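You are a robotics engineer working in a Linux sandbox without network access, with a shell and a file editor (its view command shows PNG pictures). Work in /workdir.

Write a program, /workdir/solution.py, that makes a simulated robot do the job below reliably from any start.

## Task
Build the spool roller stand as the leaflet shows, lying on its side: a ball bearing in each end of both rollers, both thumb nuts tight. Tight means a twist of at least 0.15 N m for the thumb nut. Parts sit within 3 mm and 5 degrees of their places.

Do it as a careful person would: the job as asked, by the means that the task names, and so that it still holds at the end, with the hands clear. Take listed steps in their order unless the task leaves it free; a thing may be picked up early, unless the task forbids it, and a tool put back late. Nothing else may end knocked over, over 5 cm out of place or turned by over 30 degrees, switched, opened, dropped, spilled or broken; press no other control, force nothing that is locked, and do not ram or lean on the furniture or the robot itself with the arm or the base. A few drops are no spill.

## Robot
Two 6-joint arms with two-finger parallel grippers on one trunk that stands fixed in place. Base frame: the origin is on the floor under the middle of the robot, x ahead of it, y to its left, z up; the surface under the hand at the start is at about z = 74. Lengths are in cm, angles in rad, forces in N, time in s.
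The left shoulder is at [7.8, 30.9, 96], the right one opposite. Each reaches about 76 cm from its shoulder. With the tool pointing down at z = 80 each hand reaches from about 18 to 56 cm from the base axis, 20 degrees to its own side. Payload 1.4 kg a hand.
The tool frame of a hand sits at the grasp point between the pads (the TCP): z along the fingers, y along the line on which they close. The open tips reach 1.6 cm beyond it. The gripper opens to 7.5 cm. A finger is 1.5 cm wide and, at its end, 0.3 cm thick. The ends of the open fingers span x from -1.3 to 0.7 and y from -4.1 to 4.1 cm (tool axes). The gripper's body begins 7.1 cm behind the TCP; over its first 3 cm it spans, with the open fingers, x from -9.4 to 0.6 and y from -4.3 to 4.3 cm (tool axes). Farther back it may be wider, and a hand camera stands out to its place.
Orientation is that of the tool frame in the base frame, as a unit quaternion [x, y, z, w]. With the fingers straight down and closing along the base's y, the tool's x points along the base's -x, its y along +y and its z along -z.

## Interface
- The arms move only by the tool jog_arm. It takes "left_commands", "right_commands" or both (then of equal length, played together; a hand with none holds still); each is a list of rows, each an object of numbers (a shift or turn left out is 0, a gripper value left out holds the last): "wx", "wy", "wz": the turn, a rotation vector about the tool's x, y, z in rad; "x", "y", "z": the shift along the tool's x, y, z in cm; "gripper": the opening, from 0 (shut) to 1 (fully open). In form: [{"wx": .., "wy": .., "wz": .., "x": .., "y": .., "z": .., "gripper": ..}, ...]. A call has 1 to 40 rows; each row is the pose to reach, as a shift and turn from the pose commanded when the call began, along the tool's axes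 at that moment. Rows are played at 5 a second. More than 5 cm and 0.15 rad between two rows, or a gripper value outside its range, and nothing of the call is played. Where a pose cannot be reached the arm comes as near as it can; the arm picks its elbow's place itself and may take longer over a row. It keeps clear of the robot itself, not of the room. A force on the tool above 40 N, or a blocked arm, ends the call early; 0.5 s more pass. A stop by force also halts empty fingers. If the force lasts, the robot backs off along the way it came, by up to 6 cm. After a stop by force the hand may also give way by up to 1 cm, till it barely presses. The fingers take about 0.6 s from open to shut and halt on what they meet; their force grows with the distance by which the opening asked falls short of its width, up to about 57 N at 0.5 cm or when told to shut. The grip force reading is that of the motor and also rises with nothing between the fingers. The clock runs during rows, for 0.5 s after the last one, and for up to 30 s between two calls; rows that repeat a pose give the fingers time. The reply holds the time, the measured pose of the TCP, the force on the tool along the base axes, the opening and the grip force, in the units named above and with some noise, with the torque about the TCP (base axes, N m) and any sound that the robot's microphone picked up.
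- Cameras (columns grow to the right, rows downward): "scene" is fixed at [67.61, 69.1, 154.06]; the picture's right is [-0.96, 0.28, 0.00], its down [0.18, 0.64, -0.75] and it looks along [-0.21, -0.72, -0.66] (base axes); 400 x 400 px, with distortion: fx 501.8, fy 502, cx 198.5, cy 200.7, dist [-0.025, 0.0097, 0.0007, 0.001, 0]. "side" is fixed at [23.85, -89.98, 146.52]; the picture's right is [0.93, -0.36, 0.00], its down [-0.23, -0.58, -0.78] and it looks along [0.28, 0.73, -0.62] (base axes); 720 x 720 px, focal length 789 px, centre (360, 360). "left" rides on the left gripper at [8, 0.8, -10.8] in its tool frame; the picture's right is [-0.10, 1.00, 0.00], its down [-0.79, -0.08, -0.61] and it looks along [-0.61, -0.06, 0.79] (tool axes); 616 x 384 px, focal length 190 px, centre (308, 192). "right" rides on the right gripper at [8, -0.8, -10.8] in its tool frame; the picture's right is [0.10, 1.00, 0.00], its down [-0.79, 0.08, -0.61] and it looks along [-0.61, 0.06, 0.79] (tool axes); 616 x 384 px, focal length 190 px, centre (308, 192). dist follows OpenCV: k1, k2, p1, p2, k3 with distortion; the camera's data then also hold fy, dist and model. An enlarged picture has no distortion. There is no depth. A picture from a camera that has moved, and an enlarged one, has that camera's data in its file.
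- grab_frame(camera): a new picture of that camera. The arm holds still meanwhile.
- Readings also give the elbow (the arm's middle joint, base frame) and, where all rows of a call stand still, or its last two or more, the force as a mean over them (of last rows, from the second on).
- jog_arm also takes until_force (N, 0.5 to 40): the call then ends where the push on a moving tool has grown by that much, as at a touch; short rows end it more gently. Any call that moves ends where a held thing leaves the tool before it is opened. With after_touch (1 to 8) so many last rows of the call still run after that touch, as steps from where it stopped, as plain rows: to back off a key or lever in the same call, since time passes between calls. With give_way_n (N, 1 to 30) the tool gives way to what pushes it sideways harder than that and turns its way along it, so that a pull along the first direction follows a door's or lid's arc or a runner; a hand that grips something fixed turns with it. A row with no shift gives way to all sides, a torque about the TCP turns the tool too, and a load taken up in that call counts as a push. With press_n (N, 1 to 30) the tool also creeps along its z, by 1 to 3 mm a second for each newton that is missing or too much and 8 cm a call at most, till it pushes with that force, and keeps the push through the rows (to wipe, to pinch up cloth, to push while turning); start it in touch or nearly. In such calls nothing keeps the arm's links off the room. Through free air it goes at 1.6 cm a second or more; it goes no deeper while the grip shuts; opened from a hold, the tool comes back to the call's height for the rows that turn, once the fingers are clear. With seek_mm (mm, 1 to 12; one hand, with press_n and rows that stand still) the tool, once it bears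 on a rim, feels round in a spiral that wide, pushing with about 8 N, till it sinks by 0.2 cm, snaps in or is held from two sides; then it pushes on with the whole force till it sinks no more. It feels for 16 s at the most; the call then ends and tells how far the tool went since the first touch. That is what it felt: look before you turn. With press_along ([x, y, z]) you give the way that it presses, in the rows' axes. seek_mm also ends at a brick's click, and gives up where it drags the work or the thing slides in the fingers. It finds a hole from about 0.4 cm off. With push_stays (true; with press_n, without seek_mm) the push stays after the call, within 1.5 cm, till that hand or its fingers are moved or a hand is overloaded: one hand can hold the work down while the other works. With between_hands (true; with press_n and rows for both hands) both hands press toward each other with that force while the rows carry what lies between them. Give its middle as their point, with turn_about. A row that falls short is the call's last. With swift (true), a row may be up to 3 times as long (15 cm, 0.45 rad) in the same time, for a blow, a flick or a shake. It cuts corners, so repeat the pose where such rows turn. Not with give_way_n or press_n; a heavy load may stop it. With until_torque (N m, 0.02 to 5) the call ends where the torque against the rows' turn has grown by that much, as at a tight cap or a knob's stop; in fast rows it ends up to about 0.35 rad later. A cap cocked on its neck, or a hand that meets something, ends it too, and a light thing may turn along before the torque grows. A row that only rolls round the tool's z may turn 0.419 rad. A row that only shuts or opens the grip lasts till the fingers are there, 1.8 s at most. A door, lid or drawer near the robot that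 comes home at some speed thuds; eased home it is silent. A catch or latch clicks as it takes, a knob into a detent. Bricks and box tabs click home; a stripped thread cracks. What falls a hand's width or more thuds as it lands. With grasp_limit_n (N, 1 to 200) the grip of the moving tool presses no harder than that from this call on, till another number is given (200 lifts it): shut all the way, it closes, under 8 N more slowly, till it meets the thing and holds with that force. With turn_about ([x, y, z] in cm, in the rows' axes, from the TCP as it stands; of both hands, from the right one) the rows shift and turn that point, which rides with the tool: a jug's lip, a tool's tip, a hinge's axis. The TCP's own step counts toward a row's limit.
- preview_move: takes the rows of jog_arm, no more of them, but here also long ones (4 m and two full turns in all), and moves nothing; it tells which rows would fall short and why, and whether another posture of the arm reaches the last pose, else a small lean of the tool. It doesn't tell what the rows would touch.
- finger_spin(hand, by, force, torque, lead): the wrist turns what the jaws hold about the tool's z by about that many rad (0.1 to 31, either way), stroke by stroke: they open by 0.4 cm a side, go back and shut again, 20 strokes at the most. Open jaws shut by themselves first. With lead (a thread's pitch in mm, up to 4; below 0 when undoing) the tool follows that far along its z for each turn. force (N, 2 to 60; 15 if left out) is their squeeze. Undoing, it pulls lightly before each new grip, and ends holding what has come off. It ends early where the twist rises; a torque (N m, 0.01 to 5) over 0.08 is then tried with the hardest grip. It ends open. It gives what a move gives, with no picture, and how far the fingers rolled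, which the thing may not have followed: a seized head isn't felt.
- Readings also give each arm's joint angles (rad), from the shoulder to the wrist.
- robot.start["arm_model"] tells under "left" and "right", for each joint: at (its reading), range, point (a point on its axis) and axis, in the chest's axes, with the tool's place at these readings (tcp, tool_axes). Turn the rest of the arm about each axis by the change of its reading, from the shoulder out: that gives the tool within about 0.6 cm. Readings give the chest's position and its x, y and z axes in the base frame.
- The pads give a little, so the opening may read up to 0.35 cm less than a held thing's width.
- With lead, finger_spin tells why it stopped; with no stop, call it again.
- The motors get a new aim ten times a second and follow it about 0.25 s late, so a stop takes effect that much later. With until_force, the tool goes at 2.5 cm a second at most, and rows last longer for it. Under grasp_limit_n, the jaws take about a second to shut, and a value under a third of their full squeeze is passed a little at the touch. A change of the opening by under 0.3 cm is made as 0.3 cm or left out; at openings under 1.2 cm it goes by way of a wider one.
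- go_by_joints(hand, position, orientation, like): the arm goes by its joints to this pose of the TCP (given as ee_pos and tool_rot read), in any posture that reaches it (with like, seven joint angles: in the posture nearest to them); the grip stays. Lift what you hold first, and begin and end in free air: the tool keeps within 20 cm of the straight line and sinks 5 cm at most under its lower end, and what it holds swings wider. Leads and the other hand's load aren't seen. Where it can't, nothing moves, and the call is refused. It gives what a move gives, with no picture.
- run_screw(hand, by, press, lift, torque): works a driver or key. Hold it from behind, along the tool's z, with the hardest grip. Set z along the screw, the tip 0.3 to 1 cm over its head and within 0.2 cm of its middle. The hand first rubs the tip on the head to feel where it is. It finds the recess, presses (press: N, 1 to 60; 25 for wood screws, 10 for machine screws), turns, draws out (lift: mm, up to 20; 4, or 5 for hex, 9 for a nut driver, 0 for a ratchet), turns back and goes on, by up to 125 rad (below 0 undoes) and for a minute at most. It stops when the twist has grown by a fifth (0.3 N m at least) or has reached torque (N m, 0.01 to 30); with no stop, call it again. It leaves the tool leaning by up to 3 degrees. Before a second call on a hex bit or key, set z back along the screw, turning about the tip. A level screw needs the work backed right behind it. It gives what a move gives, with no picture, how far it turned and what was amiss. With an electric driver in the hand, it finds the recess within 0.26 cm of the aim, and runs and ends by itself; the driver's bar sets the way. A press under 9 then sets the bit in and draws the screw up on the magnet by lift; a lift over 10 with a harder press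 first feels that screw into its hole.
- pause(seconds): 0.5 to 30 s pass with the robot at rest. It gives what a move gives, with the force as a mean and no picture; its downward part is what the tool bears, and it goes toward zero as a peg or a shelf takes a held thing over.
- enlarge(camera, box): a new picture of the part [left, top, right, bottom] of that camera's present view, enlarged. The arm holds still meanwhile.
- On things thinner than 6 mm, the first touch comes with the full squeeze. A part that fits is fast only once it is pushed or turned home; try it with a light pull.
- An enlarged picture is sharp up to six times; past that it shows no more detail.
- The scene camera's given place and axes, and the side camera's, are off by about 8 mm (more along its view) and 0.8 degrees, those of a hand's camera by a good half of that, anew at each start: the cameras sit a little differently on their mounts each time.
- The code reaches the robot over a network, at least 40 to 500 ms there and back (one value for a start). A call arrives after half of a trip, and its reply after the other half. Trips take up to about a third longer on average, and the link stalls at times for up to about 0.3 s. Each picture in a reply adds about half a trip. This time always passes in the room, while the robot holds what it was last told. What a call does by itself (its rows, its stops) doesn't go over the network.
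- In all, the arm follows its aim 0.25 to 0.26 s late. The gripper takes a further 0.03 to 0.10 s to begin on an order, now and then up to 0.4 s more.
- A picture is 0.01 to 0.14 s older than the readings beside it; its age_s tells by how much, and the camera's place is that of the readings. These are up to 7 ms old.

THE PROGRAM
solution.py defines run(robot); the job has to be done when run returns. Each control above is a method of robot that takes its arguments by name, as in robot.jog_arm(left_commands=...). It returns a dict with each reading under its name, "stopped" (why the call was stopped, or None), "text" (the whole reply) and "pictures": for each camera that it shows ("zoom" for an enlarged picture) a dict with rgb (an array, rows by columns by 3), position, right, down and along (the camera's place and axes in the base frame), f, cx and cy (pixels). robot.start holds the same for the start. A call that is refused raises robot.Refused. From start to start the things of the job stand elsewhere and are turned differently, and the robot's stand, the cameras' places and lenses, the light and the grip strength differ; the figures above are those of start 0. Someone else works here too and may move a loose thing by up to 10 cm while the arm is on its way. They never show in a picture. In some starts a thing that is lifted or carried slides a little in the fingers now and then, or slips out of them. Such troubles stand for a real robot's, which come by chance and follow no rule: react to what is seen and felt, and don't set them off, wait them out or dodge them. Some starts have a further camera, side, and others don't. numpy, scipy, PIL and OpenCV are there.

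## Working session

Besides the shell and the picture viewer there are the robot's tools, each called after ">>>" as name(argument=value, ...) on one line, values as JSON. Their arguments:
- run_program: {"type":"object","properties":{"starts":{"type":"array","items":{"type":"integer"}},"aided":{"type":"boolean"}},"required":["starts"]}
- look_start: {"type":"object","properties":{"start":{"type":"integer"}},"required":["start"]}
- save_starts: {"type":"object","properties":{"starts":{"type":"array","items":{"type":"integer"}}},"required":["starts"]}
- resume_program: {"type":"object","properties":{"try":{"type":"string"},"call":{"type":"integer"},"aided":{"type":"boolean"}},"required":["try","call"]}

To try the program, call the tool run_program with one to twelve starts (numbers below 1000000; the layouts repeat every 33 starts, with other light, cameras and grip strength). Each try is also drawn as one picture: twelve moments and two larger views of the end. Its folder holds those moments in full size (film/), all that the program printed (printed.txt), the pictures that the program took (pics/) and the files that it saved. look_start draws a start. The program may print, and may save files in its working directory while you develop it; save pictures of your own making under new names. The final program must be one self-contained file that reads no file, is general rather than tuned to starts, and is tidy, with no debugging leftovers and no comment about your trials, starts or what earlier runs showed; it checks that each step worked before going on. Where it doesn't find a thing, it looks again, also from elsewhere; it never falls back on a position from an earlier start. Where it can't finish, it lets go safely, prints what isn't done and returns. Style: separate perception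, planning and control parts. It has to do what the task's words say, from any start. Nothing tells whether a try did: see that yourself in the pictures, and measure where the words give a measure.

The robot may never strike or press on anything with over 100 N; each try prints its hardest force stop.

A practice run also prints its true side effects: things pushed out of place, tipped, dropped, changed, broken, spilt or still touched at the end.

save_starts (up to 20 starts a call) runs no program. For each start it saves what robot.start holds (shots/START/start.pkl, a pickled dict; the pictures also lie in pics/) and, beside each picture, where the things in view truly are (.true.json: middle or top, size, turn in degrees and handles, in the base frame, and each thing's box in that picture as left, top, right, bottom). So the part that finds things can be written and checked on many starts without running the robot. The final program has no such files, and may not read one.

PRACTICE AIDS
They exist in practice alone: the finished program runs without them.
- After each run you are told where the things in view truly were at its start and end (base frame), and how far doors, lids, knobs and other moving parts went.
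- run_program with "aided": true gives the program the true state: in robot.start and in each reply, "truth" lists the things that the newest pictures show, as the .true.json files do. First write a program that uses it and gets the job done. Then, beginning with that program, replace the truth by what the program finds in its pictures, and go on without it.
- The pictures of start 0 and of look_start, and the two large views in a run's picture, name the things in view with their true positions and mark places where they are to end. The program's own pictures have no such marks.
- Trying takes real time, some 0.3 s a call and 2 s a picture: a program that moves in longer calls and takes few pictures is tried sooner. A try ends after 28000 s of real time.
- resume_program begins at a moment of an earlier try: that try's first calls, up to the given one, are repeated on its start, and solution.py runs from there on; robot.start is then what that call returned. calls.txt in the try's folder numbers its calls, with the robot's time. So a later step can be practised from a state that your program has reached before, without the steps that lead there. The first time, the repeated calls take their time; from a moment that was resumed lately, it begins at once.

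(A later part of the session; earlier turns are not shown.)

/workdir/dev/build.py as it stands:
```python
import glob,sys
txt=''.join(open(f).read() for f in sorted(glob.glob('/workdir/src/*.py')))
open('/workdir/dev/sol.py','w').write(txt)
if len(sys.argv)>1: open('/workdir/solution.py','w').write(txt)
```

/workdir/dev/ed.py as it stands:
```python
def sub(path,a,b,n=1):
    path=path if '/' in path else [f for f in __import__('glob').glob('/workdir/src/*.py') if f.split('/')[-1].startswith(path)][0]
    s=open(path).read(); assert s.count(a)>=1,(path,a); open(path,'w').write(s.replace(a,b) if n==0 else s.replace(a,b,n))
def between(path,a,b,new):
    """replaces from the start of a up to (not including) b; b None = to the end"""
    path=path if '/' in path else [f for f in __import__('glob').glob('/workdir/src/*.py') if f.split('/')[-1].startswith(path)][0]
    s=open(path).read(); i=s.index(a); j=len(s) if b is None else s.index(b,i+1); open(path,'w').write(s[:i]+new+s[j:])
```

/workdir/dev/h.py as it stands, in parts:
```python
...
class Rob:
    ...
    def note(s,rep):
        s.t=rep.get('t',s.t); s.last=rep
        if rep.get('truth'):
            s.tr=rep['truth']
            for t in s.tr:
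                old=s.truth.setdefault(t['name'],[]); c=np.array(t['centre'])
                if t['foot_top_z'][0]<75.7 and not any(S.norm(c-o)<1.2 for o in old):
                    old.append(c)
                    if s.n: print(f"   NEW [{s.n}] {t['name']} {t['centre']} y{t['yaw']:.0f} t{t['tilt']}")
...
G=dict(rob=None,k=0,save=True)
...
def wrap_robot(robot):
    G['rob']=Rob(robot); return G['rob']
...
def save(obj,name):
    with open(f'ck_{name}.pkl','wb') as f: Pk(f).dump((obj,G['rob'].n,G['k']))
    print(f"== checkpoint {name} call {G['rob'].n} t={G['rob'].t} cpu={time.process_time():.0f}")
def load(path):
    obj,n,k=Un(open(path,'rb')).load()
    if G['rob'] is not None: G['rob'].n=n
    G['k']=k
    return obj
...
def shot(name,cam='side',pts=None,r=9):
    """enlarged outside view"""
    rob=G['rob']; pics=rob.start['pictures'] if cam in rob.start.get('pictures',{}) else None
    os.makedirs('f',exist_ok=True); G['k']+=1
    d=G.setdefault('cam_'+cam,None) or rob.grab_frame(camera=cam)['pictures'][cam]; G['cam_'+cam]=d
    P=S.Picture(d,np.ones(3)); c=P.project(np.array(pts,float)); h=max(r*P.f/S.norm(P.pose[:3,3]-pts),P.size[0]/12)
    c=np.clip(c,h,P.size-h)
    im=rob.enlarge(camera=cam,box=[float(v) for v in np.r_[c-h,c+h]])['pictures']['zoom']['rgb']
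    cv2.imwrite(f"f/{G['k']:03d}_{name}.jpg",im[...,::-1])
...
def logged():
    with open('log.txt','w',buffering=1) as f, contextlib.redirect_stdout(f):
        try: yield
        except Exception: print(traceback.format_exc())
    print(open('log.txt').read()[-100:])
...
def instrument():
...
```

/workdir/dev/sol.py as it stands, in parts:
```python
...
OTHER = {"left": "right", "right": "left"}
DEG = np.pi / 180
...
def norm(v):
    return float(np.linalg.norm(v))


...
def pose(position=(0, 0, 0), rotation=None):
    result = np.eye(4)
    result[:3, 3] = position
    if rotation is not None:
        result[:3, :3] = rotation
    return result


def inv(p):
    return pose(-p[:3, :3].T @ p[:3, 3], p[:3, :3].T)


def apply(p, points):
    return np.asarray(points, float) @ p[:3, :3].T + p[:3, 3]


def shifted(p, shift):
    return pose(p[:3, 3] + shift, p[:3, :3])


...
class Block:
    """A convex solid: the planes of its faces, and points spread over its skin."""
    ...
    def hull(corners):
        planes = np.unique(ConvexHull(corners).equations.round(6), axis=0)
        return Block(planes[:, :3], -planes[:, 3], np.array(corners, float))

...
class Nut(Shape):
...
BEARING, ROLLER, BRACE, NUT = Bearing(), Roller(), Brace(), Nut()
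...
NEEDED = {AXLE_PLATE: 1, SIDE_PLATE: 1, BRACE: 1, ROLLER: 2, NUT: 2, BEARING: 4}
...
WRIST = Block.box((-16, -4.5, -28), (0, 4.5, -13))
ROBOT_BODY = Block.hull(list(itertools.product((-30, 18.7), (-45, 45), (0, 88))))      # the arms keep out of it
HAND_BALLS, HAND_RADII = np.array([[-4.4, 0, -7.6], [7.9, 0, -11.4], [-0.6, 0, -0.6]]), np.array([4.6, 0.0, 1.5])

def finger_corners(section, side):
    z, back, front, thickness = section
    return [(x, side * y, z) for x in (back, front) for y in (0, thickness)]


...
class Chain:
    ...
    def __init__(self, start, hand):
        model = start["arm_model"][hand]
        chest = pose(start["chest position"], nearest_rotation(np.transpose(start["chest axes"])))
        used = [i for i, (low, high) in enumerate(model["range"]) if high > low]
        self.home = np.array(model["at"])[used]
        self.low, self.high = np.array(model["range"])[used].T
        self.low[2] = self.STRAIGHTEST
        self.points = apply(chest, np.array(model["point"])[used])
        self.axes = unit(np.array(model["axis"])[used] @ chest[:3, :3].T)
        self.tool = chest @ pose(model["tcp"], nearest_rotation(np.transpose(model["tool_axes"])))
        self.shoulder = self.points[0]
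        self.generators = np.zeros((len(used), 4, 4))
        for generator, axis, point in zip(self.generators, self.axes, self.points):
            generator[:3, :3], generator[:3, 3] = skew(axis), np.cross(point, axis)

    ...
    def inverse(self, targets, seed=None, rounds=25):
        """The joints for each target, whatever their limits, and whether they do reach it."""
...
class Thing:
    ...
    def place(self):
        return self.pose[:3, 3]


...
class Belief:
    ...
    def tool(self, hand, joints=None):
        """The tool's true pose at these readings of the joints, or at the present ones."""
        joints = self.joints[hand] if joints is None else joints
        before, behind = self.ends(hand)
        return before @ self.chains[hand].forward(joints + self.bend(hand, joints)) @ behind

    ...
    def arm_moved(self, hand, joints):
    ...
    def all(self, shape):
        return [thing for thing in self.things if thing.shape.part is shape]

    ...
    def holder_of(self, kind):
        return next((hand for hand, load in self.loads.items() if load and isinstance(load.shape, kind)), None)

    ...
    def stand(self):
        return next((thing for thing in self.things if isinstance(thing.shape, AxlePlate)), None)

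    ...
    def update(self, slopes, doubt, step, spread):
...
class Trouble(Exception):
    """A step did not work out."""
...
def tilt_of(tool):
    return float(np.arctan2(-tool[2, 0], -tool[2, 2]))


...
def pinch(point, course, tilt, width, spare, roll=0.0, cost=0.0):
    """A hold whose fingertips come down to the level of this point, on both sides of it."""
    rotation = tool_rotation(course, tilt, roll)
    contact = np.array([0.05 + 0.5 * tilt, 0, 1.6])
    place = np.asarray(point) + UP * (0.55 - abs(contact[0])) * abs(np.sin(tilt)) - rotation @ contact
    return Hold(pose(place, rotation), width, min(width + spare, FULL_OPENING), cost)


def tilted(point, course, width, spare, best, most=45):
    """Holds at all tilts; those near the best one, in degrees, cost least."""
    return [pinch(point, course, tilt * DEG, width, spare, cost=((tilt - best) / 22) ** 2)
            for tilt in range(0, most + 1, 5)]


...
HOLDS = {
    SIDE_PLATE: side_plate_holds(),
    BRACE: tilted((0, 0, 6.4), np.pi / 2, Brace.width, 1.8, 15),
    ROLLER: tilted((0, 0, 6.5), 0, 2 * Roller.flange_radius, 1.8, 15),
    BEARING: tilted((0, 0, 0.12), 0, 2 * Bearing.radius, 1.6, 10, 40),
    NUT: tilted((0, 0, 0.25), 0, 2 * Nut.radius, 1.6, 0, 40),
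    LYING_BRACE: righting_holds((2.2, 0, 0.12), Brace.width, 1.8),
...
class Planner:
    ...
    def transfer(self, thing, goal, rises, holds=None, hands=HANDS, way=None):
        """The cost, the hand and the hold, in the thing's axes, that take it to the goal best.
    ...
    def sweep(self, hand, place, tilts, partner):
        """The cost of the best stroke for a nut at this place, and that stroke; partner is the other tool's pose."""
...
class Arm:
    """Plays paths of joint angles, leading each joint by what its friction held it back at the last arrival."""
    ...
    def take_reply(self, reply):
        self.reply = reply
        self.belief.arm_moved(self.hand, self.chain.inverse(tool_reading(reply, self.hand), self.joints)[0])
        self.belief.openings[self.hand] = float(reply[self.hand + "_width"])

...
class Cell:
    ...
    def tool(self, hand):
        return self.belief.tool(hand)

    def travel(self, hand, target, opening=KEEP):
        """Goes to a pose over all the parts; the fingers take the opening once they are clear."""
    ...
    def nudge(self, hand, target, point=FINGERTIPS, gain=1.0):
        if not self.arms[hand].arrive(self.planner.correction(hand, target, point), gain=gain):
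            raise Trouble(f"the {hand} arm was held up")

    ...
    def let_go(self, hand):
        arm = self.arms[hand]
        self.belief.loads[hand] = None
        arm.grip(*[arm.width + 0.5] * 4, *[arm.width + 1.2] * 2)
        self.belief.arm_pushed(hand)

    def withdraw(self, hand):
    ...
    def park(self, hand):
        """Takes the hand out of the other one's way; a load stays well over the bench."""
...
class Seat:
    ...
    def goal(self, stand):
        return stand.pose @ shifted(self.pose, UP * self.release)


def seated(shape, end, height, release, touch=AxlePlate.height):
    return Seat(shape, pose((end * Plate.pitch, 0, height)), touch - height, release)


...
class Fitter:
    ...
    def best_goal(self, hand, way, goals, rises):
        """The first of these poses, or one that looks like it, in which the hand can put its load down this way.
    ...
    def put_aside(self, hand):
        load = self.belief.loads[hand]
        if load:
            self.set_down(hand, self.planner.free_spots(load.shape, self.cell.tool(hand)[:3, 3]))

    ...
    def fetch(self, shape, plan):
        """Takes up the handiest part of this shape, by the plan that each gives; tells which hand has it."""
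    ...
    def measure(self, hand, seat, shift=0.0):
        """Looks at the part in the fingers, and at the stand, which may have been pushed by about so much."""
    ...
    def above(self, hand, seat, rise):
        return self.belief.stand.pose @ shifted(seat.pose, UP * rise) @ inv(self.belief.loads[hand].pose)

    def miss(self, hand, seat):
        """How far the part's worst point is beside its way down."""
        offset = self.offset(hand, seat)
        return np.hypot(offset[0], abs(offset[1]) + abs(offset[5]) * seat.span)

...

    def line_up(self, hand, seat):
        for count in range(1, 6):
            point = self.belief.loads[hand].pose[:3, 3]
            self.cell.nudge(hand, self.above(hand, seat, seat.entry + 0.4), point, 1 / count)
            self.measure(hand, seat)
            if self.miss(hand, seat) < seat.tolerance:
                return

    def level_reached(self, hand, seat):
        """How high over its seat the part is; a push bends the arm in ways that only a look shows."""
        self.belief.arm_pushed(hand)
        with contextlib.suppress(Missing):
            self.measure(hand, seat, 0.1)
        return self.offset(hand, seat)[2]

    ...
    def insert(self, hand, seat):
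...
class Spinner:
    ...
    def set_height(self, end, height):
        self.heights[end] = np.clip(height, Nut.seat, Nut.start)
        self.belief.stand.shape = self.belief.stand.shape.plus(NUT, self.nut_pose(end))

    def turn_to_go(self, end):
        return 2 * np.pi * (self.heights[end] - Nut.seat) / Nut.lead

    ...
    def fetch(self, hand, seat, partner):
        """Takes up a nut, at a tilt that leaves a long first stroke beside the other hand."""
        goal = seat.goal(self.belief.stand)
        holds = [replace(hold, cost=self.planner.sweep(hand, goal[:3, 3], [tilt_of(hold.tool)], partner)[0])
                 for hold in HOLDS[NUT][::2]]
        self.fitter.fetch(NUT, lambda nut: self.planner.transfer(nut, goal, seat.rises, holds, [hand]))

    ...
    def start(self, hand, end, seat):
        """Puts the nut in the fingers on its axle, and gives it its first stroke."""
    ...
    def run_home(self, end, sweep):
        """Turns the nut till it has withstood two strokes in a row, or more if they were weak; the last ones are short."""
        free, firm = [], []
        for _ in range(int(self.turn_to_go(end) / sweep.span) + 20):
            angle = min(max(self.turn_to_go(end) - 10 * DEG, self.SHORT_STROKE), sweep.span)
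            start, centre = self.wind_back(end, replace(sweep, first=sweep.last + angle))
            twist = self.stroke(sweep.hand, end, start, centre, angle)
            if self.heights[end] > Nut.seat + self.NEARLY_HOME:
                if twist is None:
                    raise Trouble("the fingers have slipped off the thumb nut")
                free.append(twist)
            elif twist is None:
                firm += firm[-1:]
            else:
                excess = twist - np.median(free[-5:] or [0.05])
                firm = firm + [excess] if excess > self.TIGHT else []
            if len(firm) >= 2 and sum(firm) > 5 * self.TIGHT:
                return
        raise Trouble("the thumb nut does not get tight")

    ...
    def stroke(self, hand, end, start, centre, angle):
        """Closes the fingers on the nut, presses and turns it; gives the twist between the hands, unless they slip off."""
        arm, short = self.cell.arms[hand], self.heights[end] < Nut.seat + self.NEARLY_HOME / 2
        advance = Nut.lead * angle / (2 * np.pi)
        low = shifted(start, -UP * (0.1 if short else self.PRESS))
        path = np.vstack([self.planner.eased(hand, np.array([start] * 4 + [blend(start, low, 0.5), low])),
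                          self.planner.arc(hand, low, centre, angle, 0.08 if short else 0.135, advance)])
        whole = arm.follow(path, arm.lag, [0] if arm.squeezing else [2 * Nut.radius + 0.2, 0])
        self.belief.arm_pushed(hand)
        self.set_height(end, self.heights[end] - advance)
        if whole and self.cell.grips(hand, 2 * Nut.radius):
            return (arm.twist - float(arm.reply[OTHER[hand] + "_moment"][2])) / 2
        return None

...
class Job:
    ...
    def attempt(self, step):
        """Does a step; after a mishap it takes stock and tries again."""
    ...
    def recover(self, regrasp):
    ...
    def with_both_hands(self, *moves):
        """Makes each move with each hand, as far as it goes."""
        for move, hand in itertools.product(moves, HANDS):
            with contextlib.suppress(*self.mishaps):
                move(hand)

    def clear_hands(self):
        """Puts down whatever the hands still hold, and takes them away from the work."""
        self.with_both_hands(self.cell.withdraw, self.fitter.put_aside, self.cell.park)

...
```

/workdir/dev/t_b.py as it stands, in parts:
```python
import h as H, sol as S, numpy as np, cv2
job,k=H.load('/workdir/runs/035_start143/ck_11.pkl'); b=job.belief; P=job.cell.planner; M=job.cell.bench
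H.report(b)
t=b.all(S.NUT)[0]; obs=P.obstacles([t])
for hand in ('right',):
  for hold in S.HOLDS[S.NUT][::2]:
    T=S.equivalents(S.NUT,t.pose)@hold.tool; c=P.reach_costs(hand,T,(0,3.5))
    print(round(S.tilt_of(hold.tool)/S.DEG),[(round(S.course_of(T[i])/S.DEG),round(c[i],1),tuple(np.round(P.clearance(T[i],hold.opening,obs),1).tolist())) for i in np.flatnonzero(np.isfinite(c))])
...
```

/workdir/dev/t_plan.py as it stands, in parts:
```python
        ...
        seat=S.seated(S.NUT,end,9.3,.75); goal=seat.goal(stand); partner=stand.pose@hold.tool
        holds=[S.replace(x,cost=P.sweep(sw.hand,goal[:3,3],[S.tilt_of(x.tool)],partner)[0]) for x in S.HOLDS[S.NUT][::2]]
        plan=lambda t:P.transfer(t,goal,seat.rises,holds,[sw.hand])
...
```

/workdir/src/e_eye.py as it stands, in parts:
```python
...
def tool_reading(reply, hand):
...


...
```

```bash
cd /workdir && cat > /tmp/e.py <<'E'
import sys; sys.path.insert(0,'/workdir/dev')
from ed import sub, between
between('b_s','ROBOT_BODY =','\n\ndef finger_corners','''ROBOT_BODY = Block.hull(list(itertools.product((-30, 15), (-45, 45), (0, 83.5))))      # the arms keep these balls out of it
HAND_BALLS = np.array([(x, side * y, z) for x, y, z in ((-7.8, 3.4, -5.7), (10.4, 1.5, -10.7), (-1, 3.9, -3.7)) for side in (-1, 1)])
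HAND_RADII = np.repeat([4.1, 1.5, 3.9], 2)
''')
sub('f_','''    return [pinch(point, course, tilt * DEG, width, spare, cost=((tilt - best) / 22) ** 2)
            for tilt in range(0, most + 1, 5)]''','''    return [pinch(point, course, tilt * DEG, width, spare, cost=((tilt - best) / 22) ** 2 + (tilt < 0))
            for tilt in (-25, -15, -7, *range(0, most + 1, step))]''')
sub('f_','def tilted(point, course, width, spare, best, most=45):','def tilted(point, course, width, spare, best, most=45, step=5):')
sub('f_','2 * Nut.radius, 1.6, 0, 40),','2 * Nut.radius, 1.6, 0, 40, 10),')
sub('k_','for hold in HOLDS[NUT][::2]]','for hold in HOLDS[NUT] if tilt_of(hold.tool) > -DEG]')
sub('b_z','''        used = [i for i, (low, high) in enumerate(model["range"]) if high > low]
''','''        self.used = used = [i for i, (low, high) in enumerate(model["range"]) if high > low]
''')
sub('g_','''        self.belief.arm_moved(self.hand, self.chain.inverse(tool_reading(reply, self.hand), self.joints)[0])
''','''        rough = np.array(reply[self.hand + "_joint angles"])[self.chain.used]
        self.belief.arm_moved(self.hand, self.chain.inverse(tool_reading(reply, self.hand), rough)[0])
''')
between('j_','    def line_up(','    def level_reached','''    def line_up(self, hand, seat):
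        """Corrects the hand till the part is over its seat, and gets less strict if that takes long."""
        for count in range(1, 10):
            point = self.belief.loads[hand].pose[:3, 3]
            self.cell.nudge(hand, self.above(hand, seat, seat.entry + 0.4), point, max(1 / count, 0.25))
            self.measure(hand, seat)
            if self.miss(hand, seat) < seat.tolerance * max(1, (count + 1) / 5 if seat.span else count / 6):
                return
        raise Trouble(f"the {seat.shape.name} does not come to rest over its seat")

''')
sub('k_','''        self.belief.loads[hand] = None
        self.set_height(end, Nut.start)
        self.stroke(hand, end, start, apply(start, load.pose[:3, 3]), sweep.span)
''','''        self.heights[end] = Nut.start
        self.stroke(hand, end, start, apply(start, load.pose[:3, 3]), sweep.span)
        with contextlib.suppress(Missing):
            self.fitter.measure(hand, seat, 0.1)
            if self.fitter.miss(hand, seat) > 0.3:
                raise Trouble("the thumb nut has slid off its axle")
        self.belief.loads[hand] = None
        self.count_turn(end, sweep.span)
''')
sub('k_','''    def turn_to_go(''','''    def count_turn(self, end, angle):
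        self.set_height(end, self.heights[end] - Nut.lead * angle / (2 * np.pi))

    def turn_to_go(''')
sub('k_','''            twist = self.stroke(sweep.hand, end, start, centre, angle)
''','''            twist = self.stroke(sweep.hand, end, start, centre, angle)
            self.count_turn(end, angle)
''')
sub('k_','''        self.set_height(end, self.heights[end] - advance)
''','')
E
python3 /tmp/e.py && sed -i 's/for x in S.HOLDS\[S.NUT\]\[::2\]/for x in S.HOLDS[S.NUT] if S.tilt_of(x.tool)>-.01/' dev/t_plan.py && python3 dev/build.py && cd dev && python3 t_b.py; grep -n "lose\|LOOKS = " -A0 ../src/*.py | head; sed -n '/^class Look/,$p' ../src/c_vision.py; sed -n '1,/^class BenchMap/p' ../src/e_eye.py
```

```text
thumb nut    [ 21.95 -32.34  74.  ] 60 None 
axle plate   [ 33.51 -10.11  74.01] -76 None 
left [[24.0, 12.0, -5.0, 36.0, 34.0, 48.0], [0.0, 4.0, 6.0, -5.0, 11.0, 0.0], [0.0, -0.0, -0.0, 0.0, -0.0, 0.0]] [[0.25, 0.06, -0.03], [0.08, -0.04, -0.05]] [[-7.0, -9.0, -0.0], [6.0, 3.0, -1.0]]
right [[-33.0, 3.0, -1.0, 51.0, -44.0, -26.0], [0.0, 6.0, 1.0, 6.0, 5.0, 0.0], [0.0, -0.0, -1.0, -2.0, 2.0, -1.0]] [[-0.42, -0.42, -0.09], [0.13, -0.03, 0.01]] [[-2.0, -7.0, -0.0], [-1.0, 6.0, -0.0]]
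-25 [(60, np.float64(0.1), (9.0, -1.7)), (75, np.float64(1.3), (9.0, -0.1)), (-60, np.float64(0.2), (9.0, 4.1)), (-45, np.float64(0.0), (9.0, 3.8)), (-30, np.float64(0.0), (9.0, 2.6)), (-15, np.float64(0.0), (9.0, 1.5)), (0, np.float64(0.0), (9.0, 1.6)), (15, np.float64(0.0), (9.0, 1.4)), (30, np.float64(0.0), (9.0, 1.1)), (45, np.float64(0.0), (9.0, -1.7))]
-7 [(60, np.float64(1.0), (9.0, 3.2)), (-60, np.float64(0.9), (9.0, 5.9)), (-45, np.float64(0.8), (9.0, 5.5)), (-30, np.float64(0.7), (9.0, 5.1)), (-15, np.float64(0.6), (9.0, 4.9)), (0, np.float64(0.5), (9.0, 4.8)), (15, np.float64(0.4), (9.0, 4.8)), (30, np.float64(0.3), (9.0, 3.2)), (45, np.float64(0.3), (9.0, 3.2))]
10 []
30 []
(1796, 3) 76.29999995231628 93.16325569152832
../src/b_shapes.py:51:        skin = grid[np.any(np.isclose(grid, low) | np.isclose(grid, high), axis=1)]
--
../src/c_vision.py:220:        close = valid & (np.abs(offsets - slopes @ step) < np.maximum(0.4 * limit, 1.0))
../src/c_vision.py:221:        result = Fit(where, np.linalg.inv(information), close, weights)
--
../src/d_belief.py:132:    def lose(self, shape, where):
--
../src/e_eye.py:35:LOOKS = {
--
../src/e_eye.py:213:    def close_up(self, thing):


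# ======================================================================================
# Perception: colours, the bare bench, and the hand cameras
# ======================================================================================

def colour_masks(picture):
    red, green, blue = np.moveaxis(cv2.GaussianBlur(picture.rgb, (0, 0), 0.6), -1, 0) + 1e-3
    green, blue = green / red, blue / red
    seal = ((green < 0.76) & (blue > 0.42 + 0.4 * (green - 0.7)) & (blue > 0.1 + 0.6 * green) & (red > 0.35)).astype(np.uint8)
    return {"wood": (green > 0.62) & (green < 0.8) & (blue > 0.26) & (blue < 0.5) & (red > 0.3),
            "orange": (green < 0.59) & (blue < 0.23) & (red > 0.5),
            "red": cv2.dilate(seal, np.ones((3, 3), np.uint8)) > 0,
            "blue": (blue > 1.4) & (blue * red > 0.2),
            "pale": (blue > 0.52) & (blue < 1.1) & (red > 0.55),
            "dark": (red < 0.45) & (blue > 0.42) & (blue < 1.3)}


def along_axis(bottom, top, aside=0.0):
    return np.linspace(bottom, top, 6)[:, None] * UP + [0, aside, 0]


@dataclass
class Look:
    """How a part shows in a wide picture; the points of all but long parts are laid out for an eye at +x."""
    colour: str
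    core: np.ndarray              # points that have the colour
    beside: np.ndarray            # points that mostly have not
    ground: np.ndarray            # points on the bench around it
    bare: float                   # the share of them that has to be wood
    spread: float
    long: bool = False            # whether the points are laid out in the part's own axes


LOOKS = {
    PLATE: Look("orange", rectangle(6.6, 1.7, 0.8, 0.1, 1.0)[0], rectangle(8.5, 3.7, 0.4, 0.1, 1.0)[0],
                rectangle(9.5, 5.0, 0, 0.1, 2.0)[0], 0.45, 7.5, True),
    BRACE: Look("blue", along_axis(1.5, 8.5), circle(4.5, 5.0, count=12)[0], circle(6.5, 0, count=16)[0], 0.3, 3.5),
    ROLLER: Look("pale", np.vstack([along_axis(0.5, 6, -0.9), along_axis(0.5, 6, 0.9), circle(1.6, 7.4, count=6)[0]]),
                 np.vstack([along_axis(0.5, 7.4, -2.7), along_axis(0.5, 7.4, 2.7), [(2.9, 0, 0), (-3.2, 0, 7.4)] * 2]),
                 circle(3.0, 0, count=16)[0], 0.4, 2.0),
    NUT: Look("dark", circle(0.9, 0.9, count=8)[0], circle(2.4, 0.6, count=12)[0], circle(2.8, 0, count=16)[0], 0.55, 1.5),
    BEARING: Look("red", circle(0.78, 0.7, count=10)[0], circle(1.7, 0.7, count=10)[0], circle(5.0, 0, count=16)[0], 0.3, 1.5),
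    LYING_BRACE: Look("blue", rectangle(3.4, 1.5, 0.8, 0.1, 0.8)[0], rectangle(5.4, 3.1, 0.4, 0.1, 1.0)[0],
                      rectangle(6.0, 4.0, 0, 0.1, 2.0)[0], 0.3, 4.0, True),
    LYING_ROLLER: Look("pale", rectangle(3.0, 0.8, 1.9, 0.1, 0.8)[0], rectangle(5.2, 3.0, 1.9, 0.1, 1.0)[0],
                       rectangle(6.0, 4.0, 0, 0.1, 2.0)[0], 0.3, 3.0, True),
}
BENCH_X, BENCH_Y = np.arange(12, 88, 0.25), np.arange(-80, 80, 0.25)


def bench_grid(stride=1):
    x, y = np.meshgrid(BENCH_X[::stride], BENCH_Y[::stride], indexing="ij")
    return np.stack([x, y, np.full_like(x, BENCH)], -1)


def mask_at(picture, mask, points):
    column, row = np.moveaxis(np.clip(np.round(picture.project(points)).astype(int), 0, picture.size - 1), -1, 0)
    return mask[row, column]


def coloured_share(picture, mask, points):
    """For each row of points: the share of the visible ones that have the colour, and the share that is visible."""
    seen = picture.sees(points.reshape(-1, 3)).reshape(points.shape[:-1])
    return (mask_at(picture, mask, points) & seen).sum(-1) / np.maximum(seen.sum(-1), 1), seen.mean(-1)


def sightings(picture, masks, shape, rest):
    """Rough poses at which the colours of the picture suggest this part, the likeliest first."""
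    look = LOOKS[shape]
    mask = masks[look.colour]
    cells = bench_grid(1 if look.spread < 2 else 2).reshape(-1, 3) + rest * UP
    away = picture.pose[:3, 3] - cells
    cells = cells[(np.linalg.norm(away, axis=1) < 52) & (unit(away)[:, 2] > 0.5)]
    probes = cells[:, None] + (circle(0.9, look.core[0, 2], count=4)[0] if look.long else look.core[::3])
    cells = cells[mask_at(picture, mask, probes).mean(1) > 0.6]
    cells = cells[picture.sees(cells + look.core.mean(0))]
    away = picture.pose[:3, 3] - cells
    found = []
    for yaws in np.arange(0, np.pi, 10 * DEG)[:, None] if look.long else [np.arctan2(away[:, 1], away[:, 0])]:
        if not len(cells):
            break
        turns = Rotation.from_rotvec(np.broadcast_to(yaws, len(cells))[:, None] * UP).as_matrix()
        inside, visible = coloured_share(picture, mask, cells[:, None] + look.core @ np.swapaxes(turns, 1, 2))
        likely = (inside > 0.75) & (visible > 0.55)
        places, turns = cells[likely], turns[likely]
        outside, _ = coloured_share(picture, mask, places[:, None] + look.beside @ np.swapaxes(turns, 1, 2))
        wood, _ = coloured_share(picture, masks["wood"], places[:, None] + look.ground @ np.swapaxes(turns, 1, 2) - rest * UP)
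        scores = inside[likely] - outside + 0.2 * visible[likely]
        keep = (scores > 0.75) & (outside < 0.35) & (wood > look.bare)
        found += zip(scores[keep], poses(places[keep], turns[keep]))
    kept = []
    for _, where in sorted(found, key=lambda entry: -entry[0]):
        if all(norm(where[:3, 3] - other[:3, 3]) > 1.5 * look.spread for other in kept):
            kept.append(where)
    return kept


def stand_sightings(picture, stand):
    """Rough poses of the stand: its side plate shows whole, but the other parts hide some of its axle plate."""
    masks = colour_masks(picture)
    if stand.has(SIDE_PLATE):
        return [shifted(where, -UP * SidePlate.seat) for where in sightings(picture, masks, PLATE, SidePlate.seat)]
    near = cv2.dilate(masks["orange"].astype(np.uint8), np.ones((35, 35), np.uint8)) > 0
    masks["orange"] |= near & (masks["pale"] | masks["blue"])
    return sightings(picture, masks, PLATE, 0.0)


class BenchMap:
```

```bash
cd /workdir && cat > dev/drop.py <<'E'
"""forced drops: landing statistics and recovery"""
import h as H, sol as S, numpy as np, traceback
NAME={S.BEARING:'bearing',S.NUT:'nut',S.ROLLER:'roller',S.BRACE:'brace',S.SIDE_PLATE:'side plate',S.AXLE_PLATE:'axle plate'}
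_send=S.Arm.send
def send(self,commands,openings=S.KEEP):
    f=H.G.get('drop')
    if f is None or not self.belief.loads[self.hand] or len(commands)<12: return _send(self,commands,openings)
    H.G['drop']=None; k=int(f*(len(commands)-10))+1
    o=np.full(k+4,np.nan); o[k:]=self.belief.loads[self.hand].width+0.35
    _send(self,commands[:k+4],o); print(f'  DROP at row {k}/{len(commands)}',self.belief.tool(self.hand)[:3,3])
    return _send(self,[self.command]*5,0)
S.Arm.send=send
def truth(rob,shape):
    out=[]
    for cam in ('scene','side'):
        if cam in rob.start['pictures']:
            rob.grab_frame(camera=cam); out+=[t for t in rob.tr if NAME[shape] in t['name'] and 'holder' not in t['name'] and not any(S.norm(np.subtract(t['centre'],u['centre']))<.5 for u in out)]
    return out
def run(robot,order):
  with H.logged():
    rob=H.wrap_robot(robot); H.instrument(); job=S.Job(rob); b,c,F=job.belief,job.cell,job.fitter
    rng=np.random.default_rng(int(robot.start['left_ee_pos'][0]*1000+robot.start['right_ee_pos'][2]*100))
    job.attempt(job.scout.survey); job.attempt(job.set_out)
    for n,shape in enumerate(order):
        H.save((job,n),f'{n:02d}'); print('STEP',n,shape.name)
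        if not S.NEEDED[shape]: continue
        seat=[s for s in S.SEATS if s.shape is shape][rng.integers(2) if shape in (S.BEARING,S.ROLLER) else 0] if shape is not S.NUT else S.seated(S.NUT,-1,9.3,.75)
        plan=lambda t:c.planner.transfer(t,seat.goal(b.stand),seat.rises)
        try:
            def take():
                h=b.holder_of(type(shape)) or F.fetch(shape,plan); c.park(S.OTHER[h]); return h
            hand=job.attempt(take); old=b.all(shape); goal=F.best_goal(hand,shape,[seat.goal(b.stand)],seat.rises)
            H.G['drop']=rng.uniform()
            try: c.travel(hand,S.shifted(goal,S.UP*(seat.entry-seat.release+1.5))@S.inv(b.loads[hand].pose))
            except S.Trouble: pass
            job.with_both_hands(c.withdraw,c.park)
            T=[t for t in truth(rob,shape) if all(S.norm(o.place[:2]-t['centre'][:2])>2.2 for o in old)]
            print('  LANDED',shape.name,[(t['centre'],t['tilt'],t['foot_top_z']) for t in T],'stand',b.stand.place[:2])
            if T:
                try: H.shot(f'landed{n}','scene',T[0]['centre'],8)
                except Exception as e: print(e)
            H.save((job,n),f'{n:02d}b')
            try: job.recover(False)
            except S.Trouble as e: print('  RESULT not found',e); S.NEEDED[shape]-=1; continue
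            new=[t for t in b.all(shape) if t not in old]
            if any(isinstance(t.shape,S.Fallen) for t in new) or not all(plan(t)[1] for t in new) or any(t.place[2]>74.3 for t in new):
                all_=b.all; b.all=lambda s:[t for t in all_(s) if t not in old]
                try:
                    h=job.attempt(lambda:b.holder_of(type(shape)) or F.fetch(shape,plan)); print('  RESULT taken', [(t['centre'],t['tilt']) for t in truth(rob,shape) if t['foot_top_z'][0]>76])
                    F.put_aside(h)
                except S.Trouble as e: print('  RESULT not taken',e)
                finally: del b.all
            else: print('  RESULT found',[t.place for t in new])
        except (S.Trouble,robot.Refused) as e:
            print('  RESULT other',e); job.with_both_hands(c.withdraw,c.park)
    job.clear_hands(); print('DONE')
E
cat > solution.py <<'E'
import sys; sys.path.insert(0,'/workdir/dev')
import h as H, sol as S, drop
def run(robot):
    H.G.update(save='bad',dump='bad')
    drop.run(robot,[S.NUT,S.BEARING,S.ROLLER,S.NUT,S.BEARING,S.SIDE_PLATE,S.ROLLER,S.BRACE])
E
```

```text
(no output)
```

>>> run_program(starts=[10,12,13,15,16,17,25,26], aided=true)

```text
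start 10: the program ran to its end; ended at 1188 s after 472 calls; force stops 0; side effects: none; picture: runs/036_start10/film.png
truly, at the start (base frame, cm): axle plate middle [35.2, -3.2, 79.0], turned -61.0 degrees; ball bearing middle [34.7, 32.8, 75.9], turned -97.0 degrees; flanged roller middle [53.5, 11.5, 77.7], turned 169.0 degrees; ball bearing middle [33.4, 22.5, 75.9], turned -97.0 degrees; ball bearing middle [34.0, 27.6, 75.9], turned -97.0 degrees; flanged roller middle [44.8, 36.3, 77.7], turned 14.0 degrees; ball bearing middle [32.8, 17.3, 75.9], turned -97.0 degrees; cross brace middle [54.9, -34.5, 79.0], turned -63.0 degrees; side plate middle [52.1, -19.4, 75.6], turned -88.0 degrees; thumb nut middle [38.3, -20.4, 74.7], turned -29.0 degrees; thumb nut middle [27.4, -18.7, 74.7], turned 50.0 degrees; peg board middle [33.7, 25.1, 75.1], turned -97.0 degrees; plate rest middle [52.1, -19.4, 74.6], turned -88.0 degrees; brace holder middle [54.9, -34.5, 74.6], turned -63.0 degrees
truly, at the end (base frame, cm): axle plate middle [39.4, 0.4, 79.0], turned -93.0 degrees; ball bearing middle [38.3, 33.1, 74.8], turned -70.0 degrees; flanged roller middle [53.5, 11.5, 77.7], turned 169.0 degrees; ball bearing middle [33.5, 22.4, 75.9], turned -97.0 degrees; ball bearing middle [34.1, 27.6, 75.9], turned -97.0 degrees; flanged roller middle [45.0, 11.2, 77.7], turned -17.0 degrees; ball bearing middle [33.9, 16.8, 75.8], turned -102.0 degrees; cross brace middle [53.1, -4.1, 78.5], turned -60.0 degrees; side plate middle [38.1, -31.5, 74.4], turned -1.0 degrees; thumb nut middle [46.5, -16.0, 74.7], turned -50.0 degrees; thumb nut middle [27.4, -18.7, 74.7], turned 50.0 degrees; peg board middle [33.8, 25.0, 75.1], turned -97.0 degrees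; brace holder middle [55.2, -34.6, 74.6], turned -63.0 degrees; plate rest middle [52.2, -19.5, 74.6], turned -88.0 degrees
c  53/ 60 at [52.35 -4.66 74.06] d [-0.02 -0.13  0.06] [-0.09 -0.07  0.95] sd [0.43 0.45 0.3 ]
DONE

start 12: the program ran to its end; ended at 904 s after 390 calls; force stops 0; side effects: none; picture: runs/036_start12/film.png
truly, at the start (base frame, cm): axle plate middle [36.3, 6.6, 79.0], turned -135.0 degrees; ball bearing middle [34.1, 41.0, 75.9], turned -108.0 degrees; flanged roller middle [48.5, 16.8, 77.7], turned 176.0 degrees; ball bearing middle [31.0, 31.1, 75.9], turned -108.0 degrees; ball bearing middle [32.5, 36.0, 75.9], turned -108.0 degrees; flanged roller middle [50.1, 31.0, 77.7], turned 5.0 degrees; ball bearing middle [29.4, 26.1, 75.9], turned -108.0 degrees; cross brace middle [32.2, -20.7, 79.0], turned -91.0 degrees; side plate middle [56.7, -19.4, 75.6], turned -97.0 degrees; thumb nut middle [28.2, -7.0, 74.7], turned 168.0 degrees; thumb nut middle [39.5, -37.6, 74.7], turned 125.0 degrees; brace holder middle [32.2, -20.7, 74.6], turned -91.0 degrees; peg board middle [31.8, 33.6, 75.1], turned -108.0 degrees; plate rest middle [56.7, -19.4, 74.6], turned -97.0 degrees; leaflet middle [69.3, 12.0, 87.3], turned -87.0 degrees
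truly, at the end (base frame, cm): axle plate middle [38.8, 0.0, 79.0], turned -88.0 degrees; ball bearing middle [43.4, 24.5, 74.3], turned -152.0 degrees; flanged roller middle [36.3, 17.0, 77.7], turned 108.0 degrees; ball bearing middle [31.0, 31.2, 75.9], turned -108.0 degrees; ball bearing middle [32.6, 36.1, 75.9], turned -108.0 degrees; flanged roller middle [51.1, 26.2, 77.7], turned -1.0 degrees; ball bearing middle [29.4, 26.2, 75.9], turned -108.0 degrees; cross brace middle [40.1, 2.1, 76.9], turned 89.0 degrees; side plate middle [49.4, -12.8, 74.4], turned -104.0 degrees; thumb nut middle [32.6, -2.0, 74.7], turned 156.0 degrees; thumb nut middle [47.6, -42.4, 74.7], turned -7.0 degrees; peg board middle [31.8, 33.6, 75.1], turned -108.0 degrees; brace holder middle [32.4, -20.6, 74.6], turned -91.0 degrees
en < search restock set_out recover run
  RESULT not found a cross brace is nowhere to be seen
DONE

start 13: the program ran to its end; ended at 2235 s after 854 calls; force stops 0; side effects: none; picture: runs/036_start13/film.png
truly, at the start (base frame, cm): axle plate middle [38.7, -13.1, 79.0], turned 33.0 degrees; ball bearing middle [37.0, 23.6, 75.9], turned -89.0 degrees; flanged roller middle [50.4, 8.7, 77.7], turned 56.0 degrees; ball bearing middle [37.2, 13.2, 75.9], turned -89.0 degrees; ball bearing middle [37.1, 18.4, 75.9], turned -89.0 degrees; flanged roller middle [58.6, 19.8, 77.7], turned -3.0 degrees; ball bearing middle [37.2, 8.0, 75.9], turned -89.0 degrees; cross brace middle [57.4, -46.7, 79.0], turned -60.0 degrees; side plate middle [53.3, -24.5, 75.6], turned -94.0 degrees; thumb nut middle [54.6, -4.5, 74.7], turned -73.0 degrees; thumb nut middle [34.9, -23.4, 74.7], turned -102.0 degrees; plate rest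 middle [53.3, -24.5, 74.6], turned -94.0 degrees; peg board middle [37.1, 15.8, 75.1], turned -89.0 degrees; brace holder middle [57.4, -46.7, 74.6], turned -60.0 degrees
truly, at the end (base frame, cm): axle plate middle [36.3, -6.4, 79.0], turned 90.0 degrees; ball bearing middle [38.5, 23.5, 75.8], turned -93.0 degrees; flanged roller middle [50.4, 8.7, 77.7], turned 56.0 degrees; ball bearing middle [47.2, -10.3, 74.3], turned -8.0 degrees; ball bearing middle [37.4, 18.5, 75.9], turned -90.0 degrees; flanged roller middle [36.4, -11.6, 78.5], turned -60.0 degrees; ball bearing middle [37.4, 8.1, 75.9], turned -90.0 degrees; cross brace middle [57.4, -46.7, 79.0], turned -60.0 degrees; side plate middle [44.9, -10.9, 74.9], turned -95.0 degrees; thumb nut middle [54.6, -4.5, 74.7], turned -73.0 degrees; thumb nut middle [36.3, -20.3, 74.7], turned -97.0 degrees; peg board middle [37.4, 15.9, 75.1], turned -90.0 degrees; brace holder middle [57.4, -46.7, 74.6], turned -60.0 degrees; plate rest middle [53.3, -24.5, 74.6], turned -94.0 degrees
e seen < search restock set_out recover attempt
  RESULT other a bearing is nowhere to be seen
DONE

start 15: the program ran to its end; ended at 992 s after 420 calls; force stops 0; side effects: none; picture: runs/036_start15/film.png
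truly, at the start (base frame, cm): axle plate middle [50.4, 6.5, 79.0], turned -68.0 degrees; ball bearing middle [32.2, 31.0, 75.9], turned -105.0 degrees; flanged roller middle [39.8, 13.0, 77.7], turned -91.0 degrees; ball bearing middle [29.5, 21.0, 75.9], turned -105.0 degrees; ball bearing middle [30.8, 26.0, 75.9], turned -105.0 degrees; flanged roller middle [33.7, 42.1, 77.7], turned -14.0 degrees; ball bearing middle [28.2, 15.9, 75.9], turned -105.0 degrees; cross brace middle [46.4, -35.4, 79.0], turned -58.0 degrees; side plate middle [46.2, -19.1, 75.6], turned -111.0 degrees; thumb nut middle [27.0, 6.2, 74.7], turned 169.0 degrees; thumb nut middle [34.9, -25.6, 74.7], turned 23.0 degrees; peg board middle [30.2, 23.5, 75.1], turned -105.0 degrees; plate rest middle [46.2, -19.1, 74.6], turned -111.0 degrees; brace holder middle [46.4, -35.4, 74.6], turned -58.0 degrees; leaflet middle [70.5, -8.5, 87.3], turned -97.0 degrees
truly, at the end (base frame, cm): axle plate middle [37.9, -3.6, 79.0], turned -98.0 degrees; ball bearing middle [32.2, 31.1, 75.9], turned -105.0 degrees; flanged roller middle [33.0, -14.2, 77.7], turned -112.0 degrees; ball bearing middle [29.5, 21.0, 75.9], turned -105.0 degrees; ball bearing middle [30.9, 26.0, 75.9], turned -105.0 degrees; flanged roller middle [33.7, 42.1, 77.7], turned -14.0 degrees; ball bearing middle [42.1, -7.5, 74.3], turned -93.0 degrees; cross brace middle [56.1, -43.7, 78.5], turned 180.0 degrees; side plate middle [32.7, -44.8, 74.4], turned -180.0 degrees; thumb nut middle [33.2, -1.7, 74.7], turned 157.0 degrees; thumb nut middle [35.5, -25.5, 74.7], turned 23.0 degrees; brace holder middle [46.5, -35.4, 74.6], turned -58.0 degrees; peg board middle [30.2, 23.5, 75.1], turned -105.0 degrees;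 plate rest middle [46.2, -19.1, 74.6], turned -111.0 degrees
54/155 at [ 55.14 -45.    74.08] d [ 0.03 -0.    0.08] [-0.34 -0.17 -0.3 ] sd [0.44 0.44 0.28]
DONE

start 16: the program ran to its end; ended at 1011 s after 473 calls; force stops 0; side effects: none; picture: runs/036_start16/film.png
truly, at the start (base frame, cm): axle plate middle [44.4, -0.8, 79.0], turned -132.0 degrees; ball bearing middle [31.7, 33.8, 75.9], turned -87.0 degrees; flanged roller middle [36.8, 11.3, 77.7], turned 147.0 degrees; ball bearing middle [32.2, 23.4, 75.9], turned -87.0 degrees; ball bearing middle [31.9, 28.6, 75.9], turned -87.0 degrees; flanged roller middle [49.5, 38.9, 77.7], turned -7.0 degrees; ball bearing middle [32.4, 18.2, 75.9], turned -87.0 degrees; cross brace middle [38.9, -33.5, 79.0], turned -85.0 degrees; side plate middle [52.8, -19.1, 75.6], turned -119.0 degrees; thumb nut middle [40.9, -18.8, 74.7], turned -174.0 degrees; thumb nut middle [34.0, -3.5, 74.7], turned 30.0 degrees; peg board middle [32.0, 26.0, 75.1], turned -87.0 degrees; brace holder middle [38.9, -33.5, 74.6], turned -85.0 degrees; plate rest middle [52.8, -19.1, 74.6], turned -119.0 degrees
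truly, at the end (base frame, cm): axle plate middle [42.0, 1.0, 79.0], turned -98.0 degrees; ball bearing middle [31.7, 33.8, 75.9], turned -87.0 degrees; flanged roller middle [35.2, 8.2, 77.7], turned 147.0 degrees; ball bearing middle [32.3, 23.4, 75.9], turned -87.0 degrees; ball bearing middle [32.0, 28.6, 75.9], turned -87.0 degrees; flanged roller middle [49.5, 38.9, 77.7], turned -7.0 degrees; ball bearing middle [55.0, -3.0, 74.3], turned -120.0 degrees; cross brace middle [41.8, -39.4, 76.3], turned 96.0 degrees; side plate middle [55.1, -39.9, 74.4], turned 180.0 degrees; thumb nut middle [42.2, -18.4, 74.7], turned -174.0 degrees; thumb nut middle [34.0, -3.5, 74.7], turned 30.0 degrees; brace holder middle [39.0, -33.5, 74.6], turned -85.0 degrees; peg board middle [32.1, 26.0, 75.1], turned -87.0 degrees; plate rest middle [52.8, -19.1, 74.6], turned -119.0 degrees
en < search restock set_out recover run
  RESULT not found a cross brace is nowhere to be seen
DONE

start 17: the program ran to its end; ended at 1350 s after 562 calls; force stops 0; side effects: none; picture: runs/036_start17/film.png
truly, at the start (base frame, cm): axle plate middle [46.8, 5.9, 79.0], turned 129.0 degrees; ball bearing middle [34.2, 33.3, 75.9], turned -96.0 degrees; flanged roller middle [42.7, 26.7, 77.7], turned -4.0 degrees; ball bearing middle [33.2, 23.0, 75.9], turned -96.0 degrees; ball bearing middle [33.7, 28.1, 75.9], turned -96.0 degrees; flanged roller middle [35.9, 43.4, 77.7], turned 59.0 degrees; ball bearing middle [32.7, 17.8, 75.9], turned -96.0 degrees; cross brace middle [38.1, -25.0, 79.0], turned -118.0 degrees; side plate middle [50.6, -13.6, 75.6], turned -84.0 degrees; thumb nut middle [38.9, -14.0, 74.7], turned 2.0 degrees; thumb nut middle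 [32.9, -12.7, 74.7], turned -172.0 degrees; peg board middle [33.4, 25.5, 75.1], turned -96.0 degrees; brace holder middle [38.1, -25.0, 74.6], turned -118.0 degrees; plate rest middle [50.6, -13.6, 74.6], turned -84.0 degrees
truly, at the end (base frame, cm): axle plate middle [34.1, 0.6, 79.0], turned 98.0 degrees; ball bearing middle [34.2, 33.3, 75.9], turned -95.0 degrees; flanged roller middle [43.1, 14.4, 77.7], turned -19.0 degrees; ball bearing middle [33.3, 23.0, 75.9], turned -95.0 degrees; ball bearing middle [33.7, 28.1, 75.9], turned -95.0 degrees; flanged roller middle [54.0, 8.5, 77.7], turned -165.0 degrees; ball bearing middle [43.2, -0.4, 75.1], turned -51.0 degrees; cross brace middle [44.9, 28.3, 78.5], turned 0.0 degrees; side plate middle [54.3, -34.3, 74.4], turned 180.0 degrees; thumb nut middle [45.0, -12.4, 74.7], turned 98.0 degrees; thumb nut middle [32.9, -12.7, 74.7], turned -172.0 degrees; peg board middle [33.5, 25.5, 75.1], turned -95.0 degrees; brace holder middle [38.3, -25.0, 74.6], turned -117.0 degrees
c 151/151 at [44.02 27.88 74.01] d [ 0.07 -0.07  0.01] [-0.29 -0.04  0.01] sd [0.41 0.38 0.22]
DONE

start 25: the program ran to its end; ended at 800 s after 367 calls; force stops 0; side effects: none; picture: runs/036_start25/film.png
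truly, at the start (base frame, cm): axle plate middle [45.6, 6.5, 79.0], turned -168.0 degrees; ball bearing middle [46.5, 41.6, 75.9], turned -89.0 degrees; flanged roller middle [38.4, 23.1, 77.7], turned 95.0 degrees; ball bearing middle [46.7, 31.2, 75.9], turned -89.0 degrees; ball bearing middle [46.6, 36.4, 75.9], turned -89.0 degrees; flanged roller middle [36.9, 50.4, 77.7], turned 94.0 degrees; ball bearing middle [46.8, 26.0, 75.9], turned -89.0 degrees; cross brace middle [53.1, -32.5, 79.0], turned -113.0 degrees; side plate middle [55.9, -17.8, 75.6], turned -67.0 degrees; thumb nut middle [35.8, -4.9, 74.7], turned -176.0 degrees; thumb nut middle [36.9, -11.7, 74.7], turned 99.0 degrees; peg board middle [46.7, 33.8, 75.1], turned -89.0 degrees; plate rest middle [55.9, -17.8, 74.6], turned -67.0 degrees
truly, at the end (base frame, cm): axle plate middle [44.4, 0.3, 79.0], turned 97.0 degrees; ball bearing middle [51.9, 28.7, 74.3], turned -105.0 degrees; flanged roller middle [40.9, 19.8, 77.7], turned 90.0 degrees; ball bearing middle [50.6, 12.1, 74.3], turned -102.0 degrees; ball bearing middle [46.7, 36.5, 75.9], turned -89.0 degrees; flanged roller middle [42.3, 56.8, 77.7], turned 94.0 degrees; ball bearing middle [47.0, 26.1, 75.9], turned -89.0 degrees; cross brace middle [42.5, 5.6, 76.9], turned 103.0 degrees; side plate middle [38.1, -26.9, 74.4], turned 0.0 degrees; thumb nut middle [38.5, -1.4, 74.7], turned -143.0 degrees; thumb nut middle [36.9, -11.7, 74.7], turned 99.0 degrees; peg board middle [46.8, 33.9, 75.1], turned -89.0 degrees; brace holder middle [53.4, -32.6, 74.6], turned -113.0 degrees
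en < search restock set_out recover run
  RESULT not found a cross brace is nowhere to be seen
DONE

start 26: the program ran to its end; ended at 1119 s after 437 calls; force stops 0; side effects: none; picture: runs/036_start26/film.png
truly, at the start (base frame, cm): axle plate middle [42.9, -14.8, 79.0], turned 97.0 degrees; ball bearing middle [34.5, 24.7, 75.9], turned -94.0 degrees; flanged roller middle [55.7, 2.5, 77.7], turned 71.0 degrees; ball bearing middle [33.7, 14.3, 75.9], turned -94.0 degrees; ball bearing middle [34.1, 19.5, 75.9], turned -94.0 degrees; flanged roller middle [55.8, 16.3, 77.7], turned -129.0 degrees; ball bearing middle [33.3, 9.2, 75.9], turned -94.0 degrees; cross brace middle [47.7, -47.3, 79.0], turned -122.0 degrees; side plate middle [56.4, -24.0, 75.6], turned -58.0 degrees; thumb nut middle [41.7, 7.4, 74.7], turned -65.0 degrees; thumb nut middle [34.5, -23.6, 74.7], turned 94.0 degrees; peg board middle [33.9, 16.9, 75.1], turned -94.0 degrees; plate rest middle [56.4, -24.0, 74.6], turned -58.0 degrees; brace holder middle [47.7, -47.3, 74.6], turned -122.0 degrees
truly, at the end (base frame, cm): axle plate middle [37.8, -6.1, 79.0], turned 83.0 degrees; ball bearing middle [34.6, 24.9, 75.9], turned -94.0 degrees; flanged roller middle [55.7, 2.5, 77.7], turned 71.0 degrees; ball bearing middle [33.8, 14.5, 75.9], turned -94.0 degrees; ball bearing middle [37.7, 18.7, 74.8], turned -121.0 degrees; flanged roller middle [47.1, 5.2, 77.7], turned 31.0 degrees; ball bearing middle [34.5, 5.6, 74.7], turned -101.0 degrees; cross brace middle [45.1, -20.8, 78.5], turned 1.0 degrees; side plate middle [42.2, -30.9, 74.4], turned 0.0 degrees; thumb nut middle [41.7, 7.4, 74.7], turned -65.0 degrees; thumb nut middle [35.5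, -18.1, 74.7], turned 171.0 degrees; brace holder middle [47.7, -47.3, 74.6], turned -122.0 degrees; peg board middle [34.0, 17.1, 75.1], turned -94.0 degrees; plate rest middle [56.4, -24.0, 74.6], turned -58.0 degrees
82/ 97 at [ 43.93 -20.71  74.19] d [-0.03 -0.15  0.19] [-0.19 -0.21  0.1 ] sd [0.45 0.41 0.21]
DONE
```

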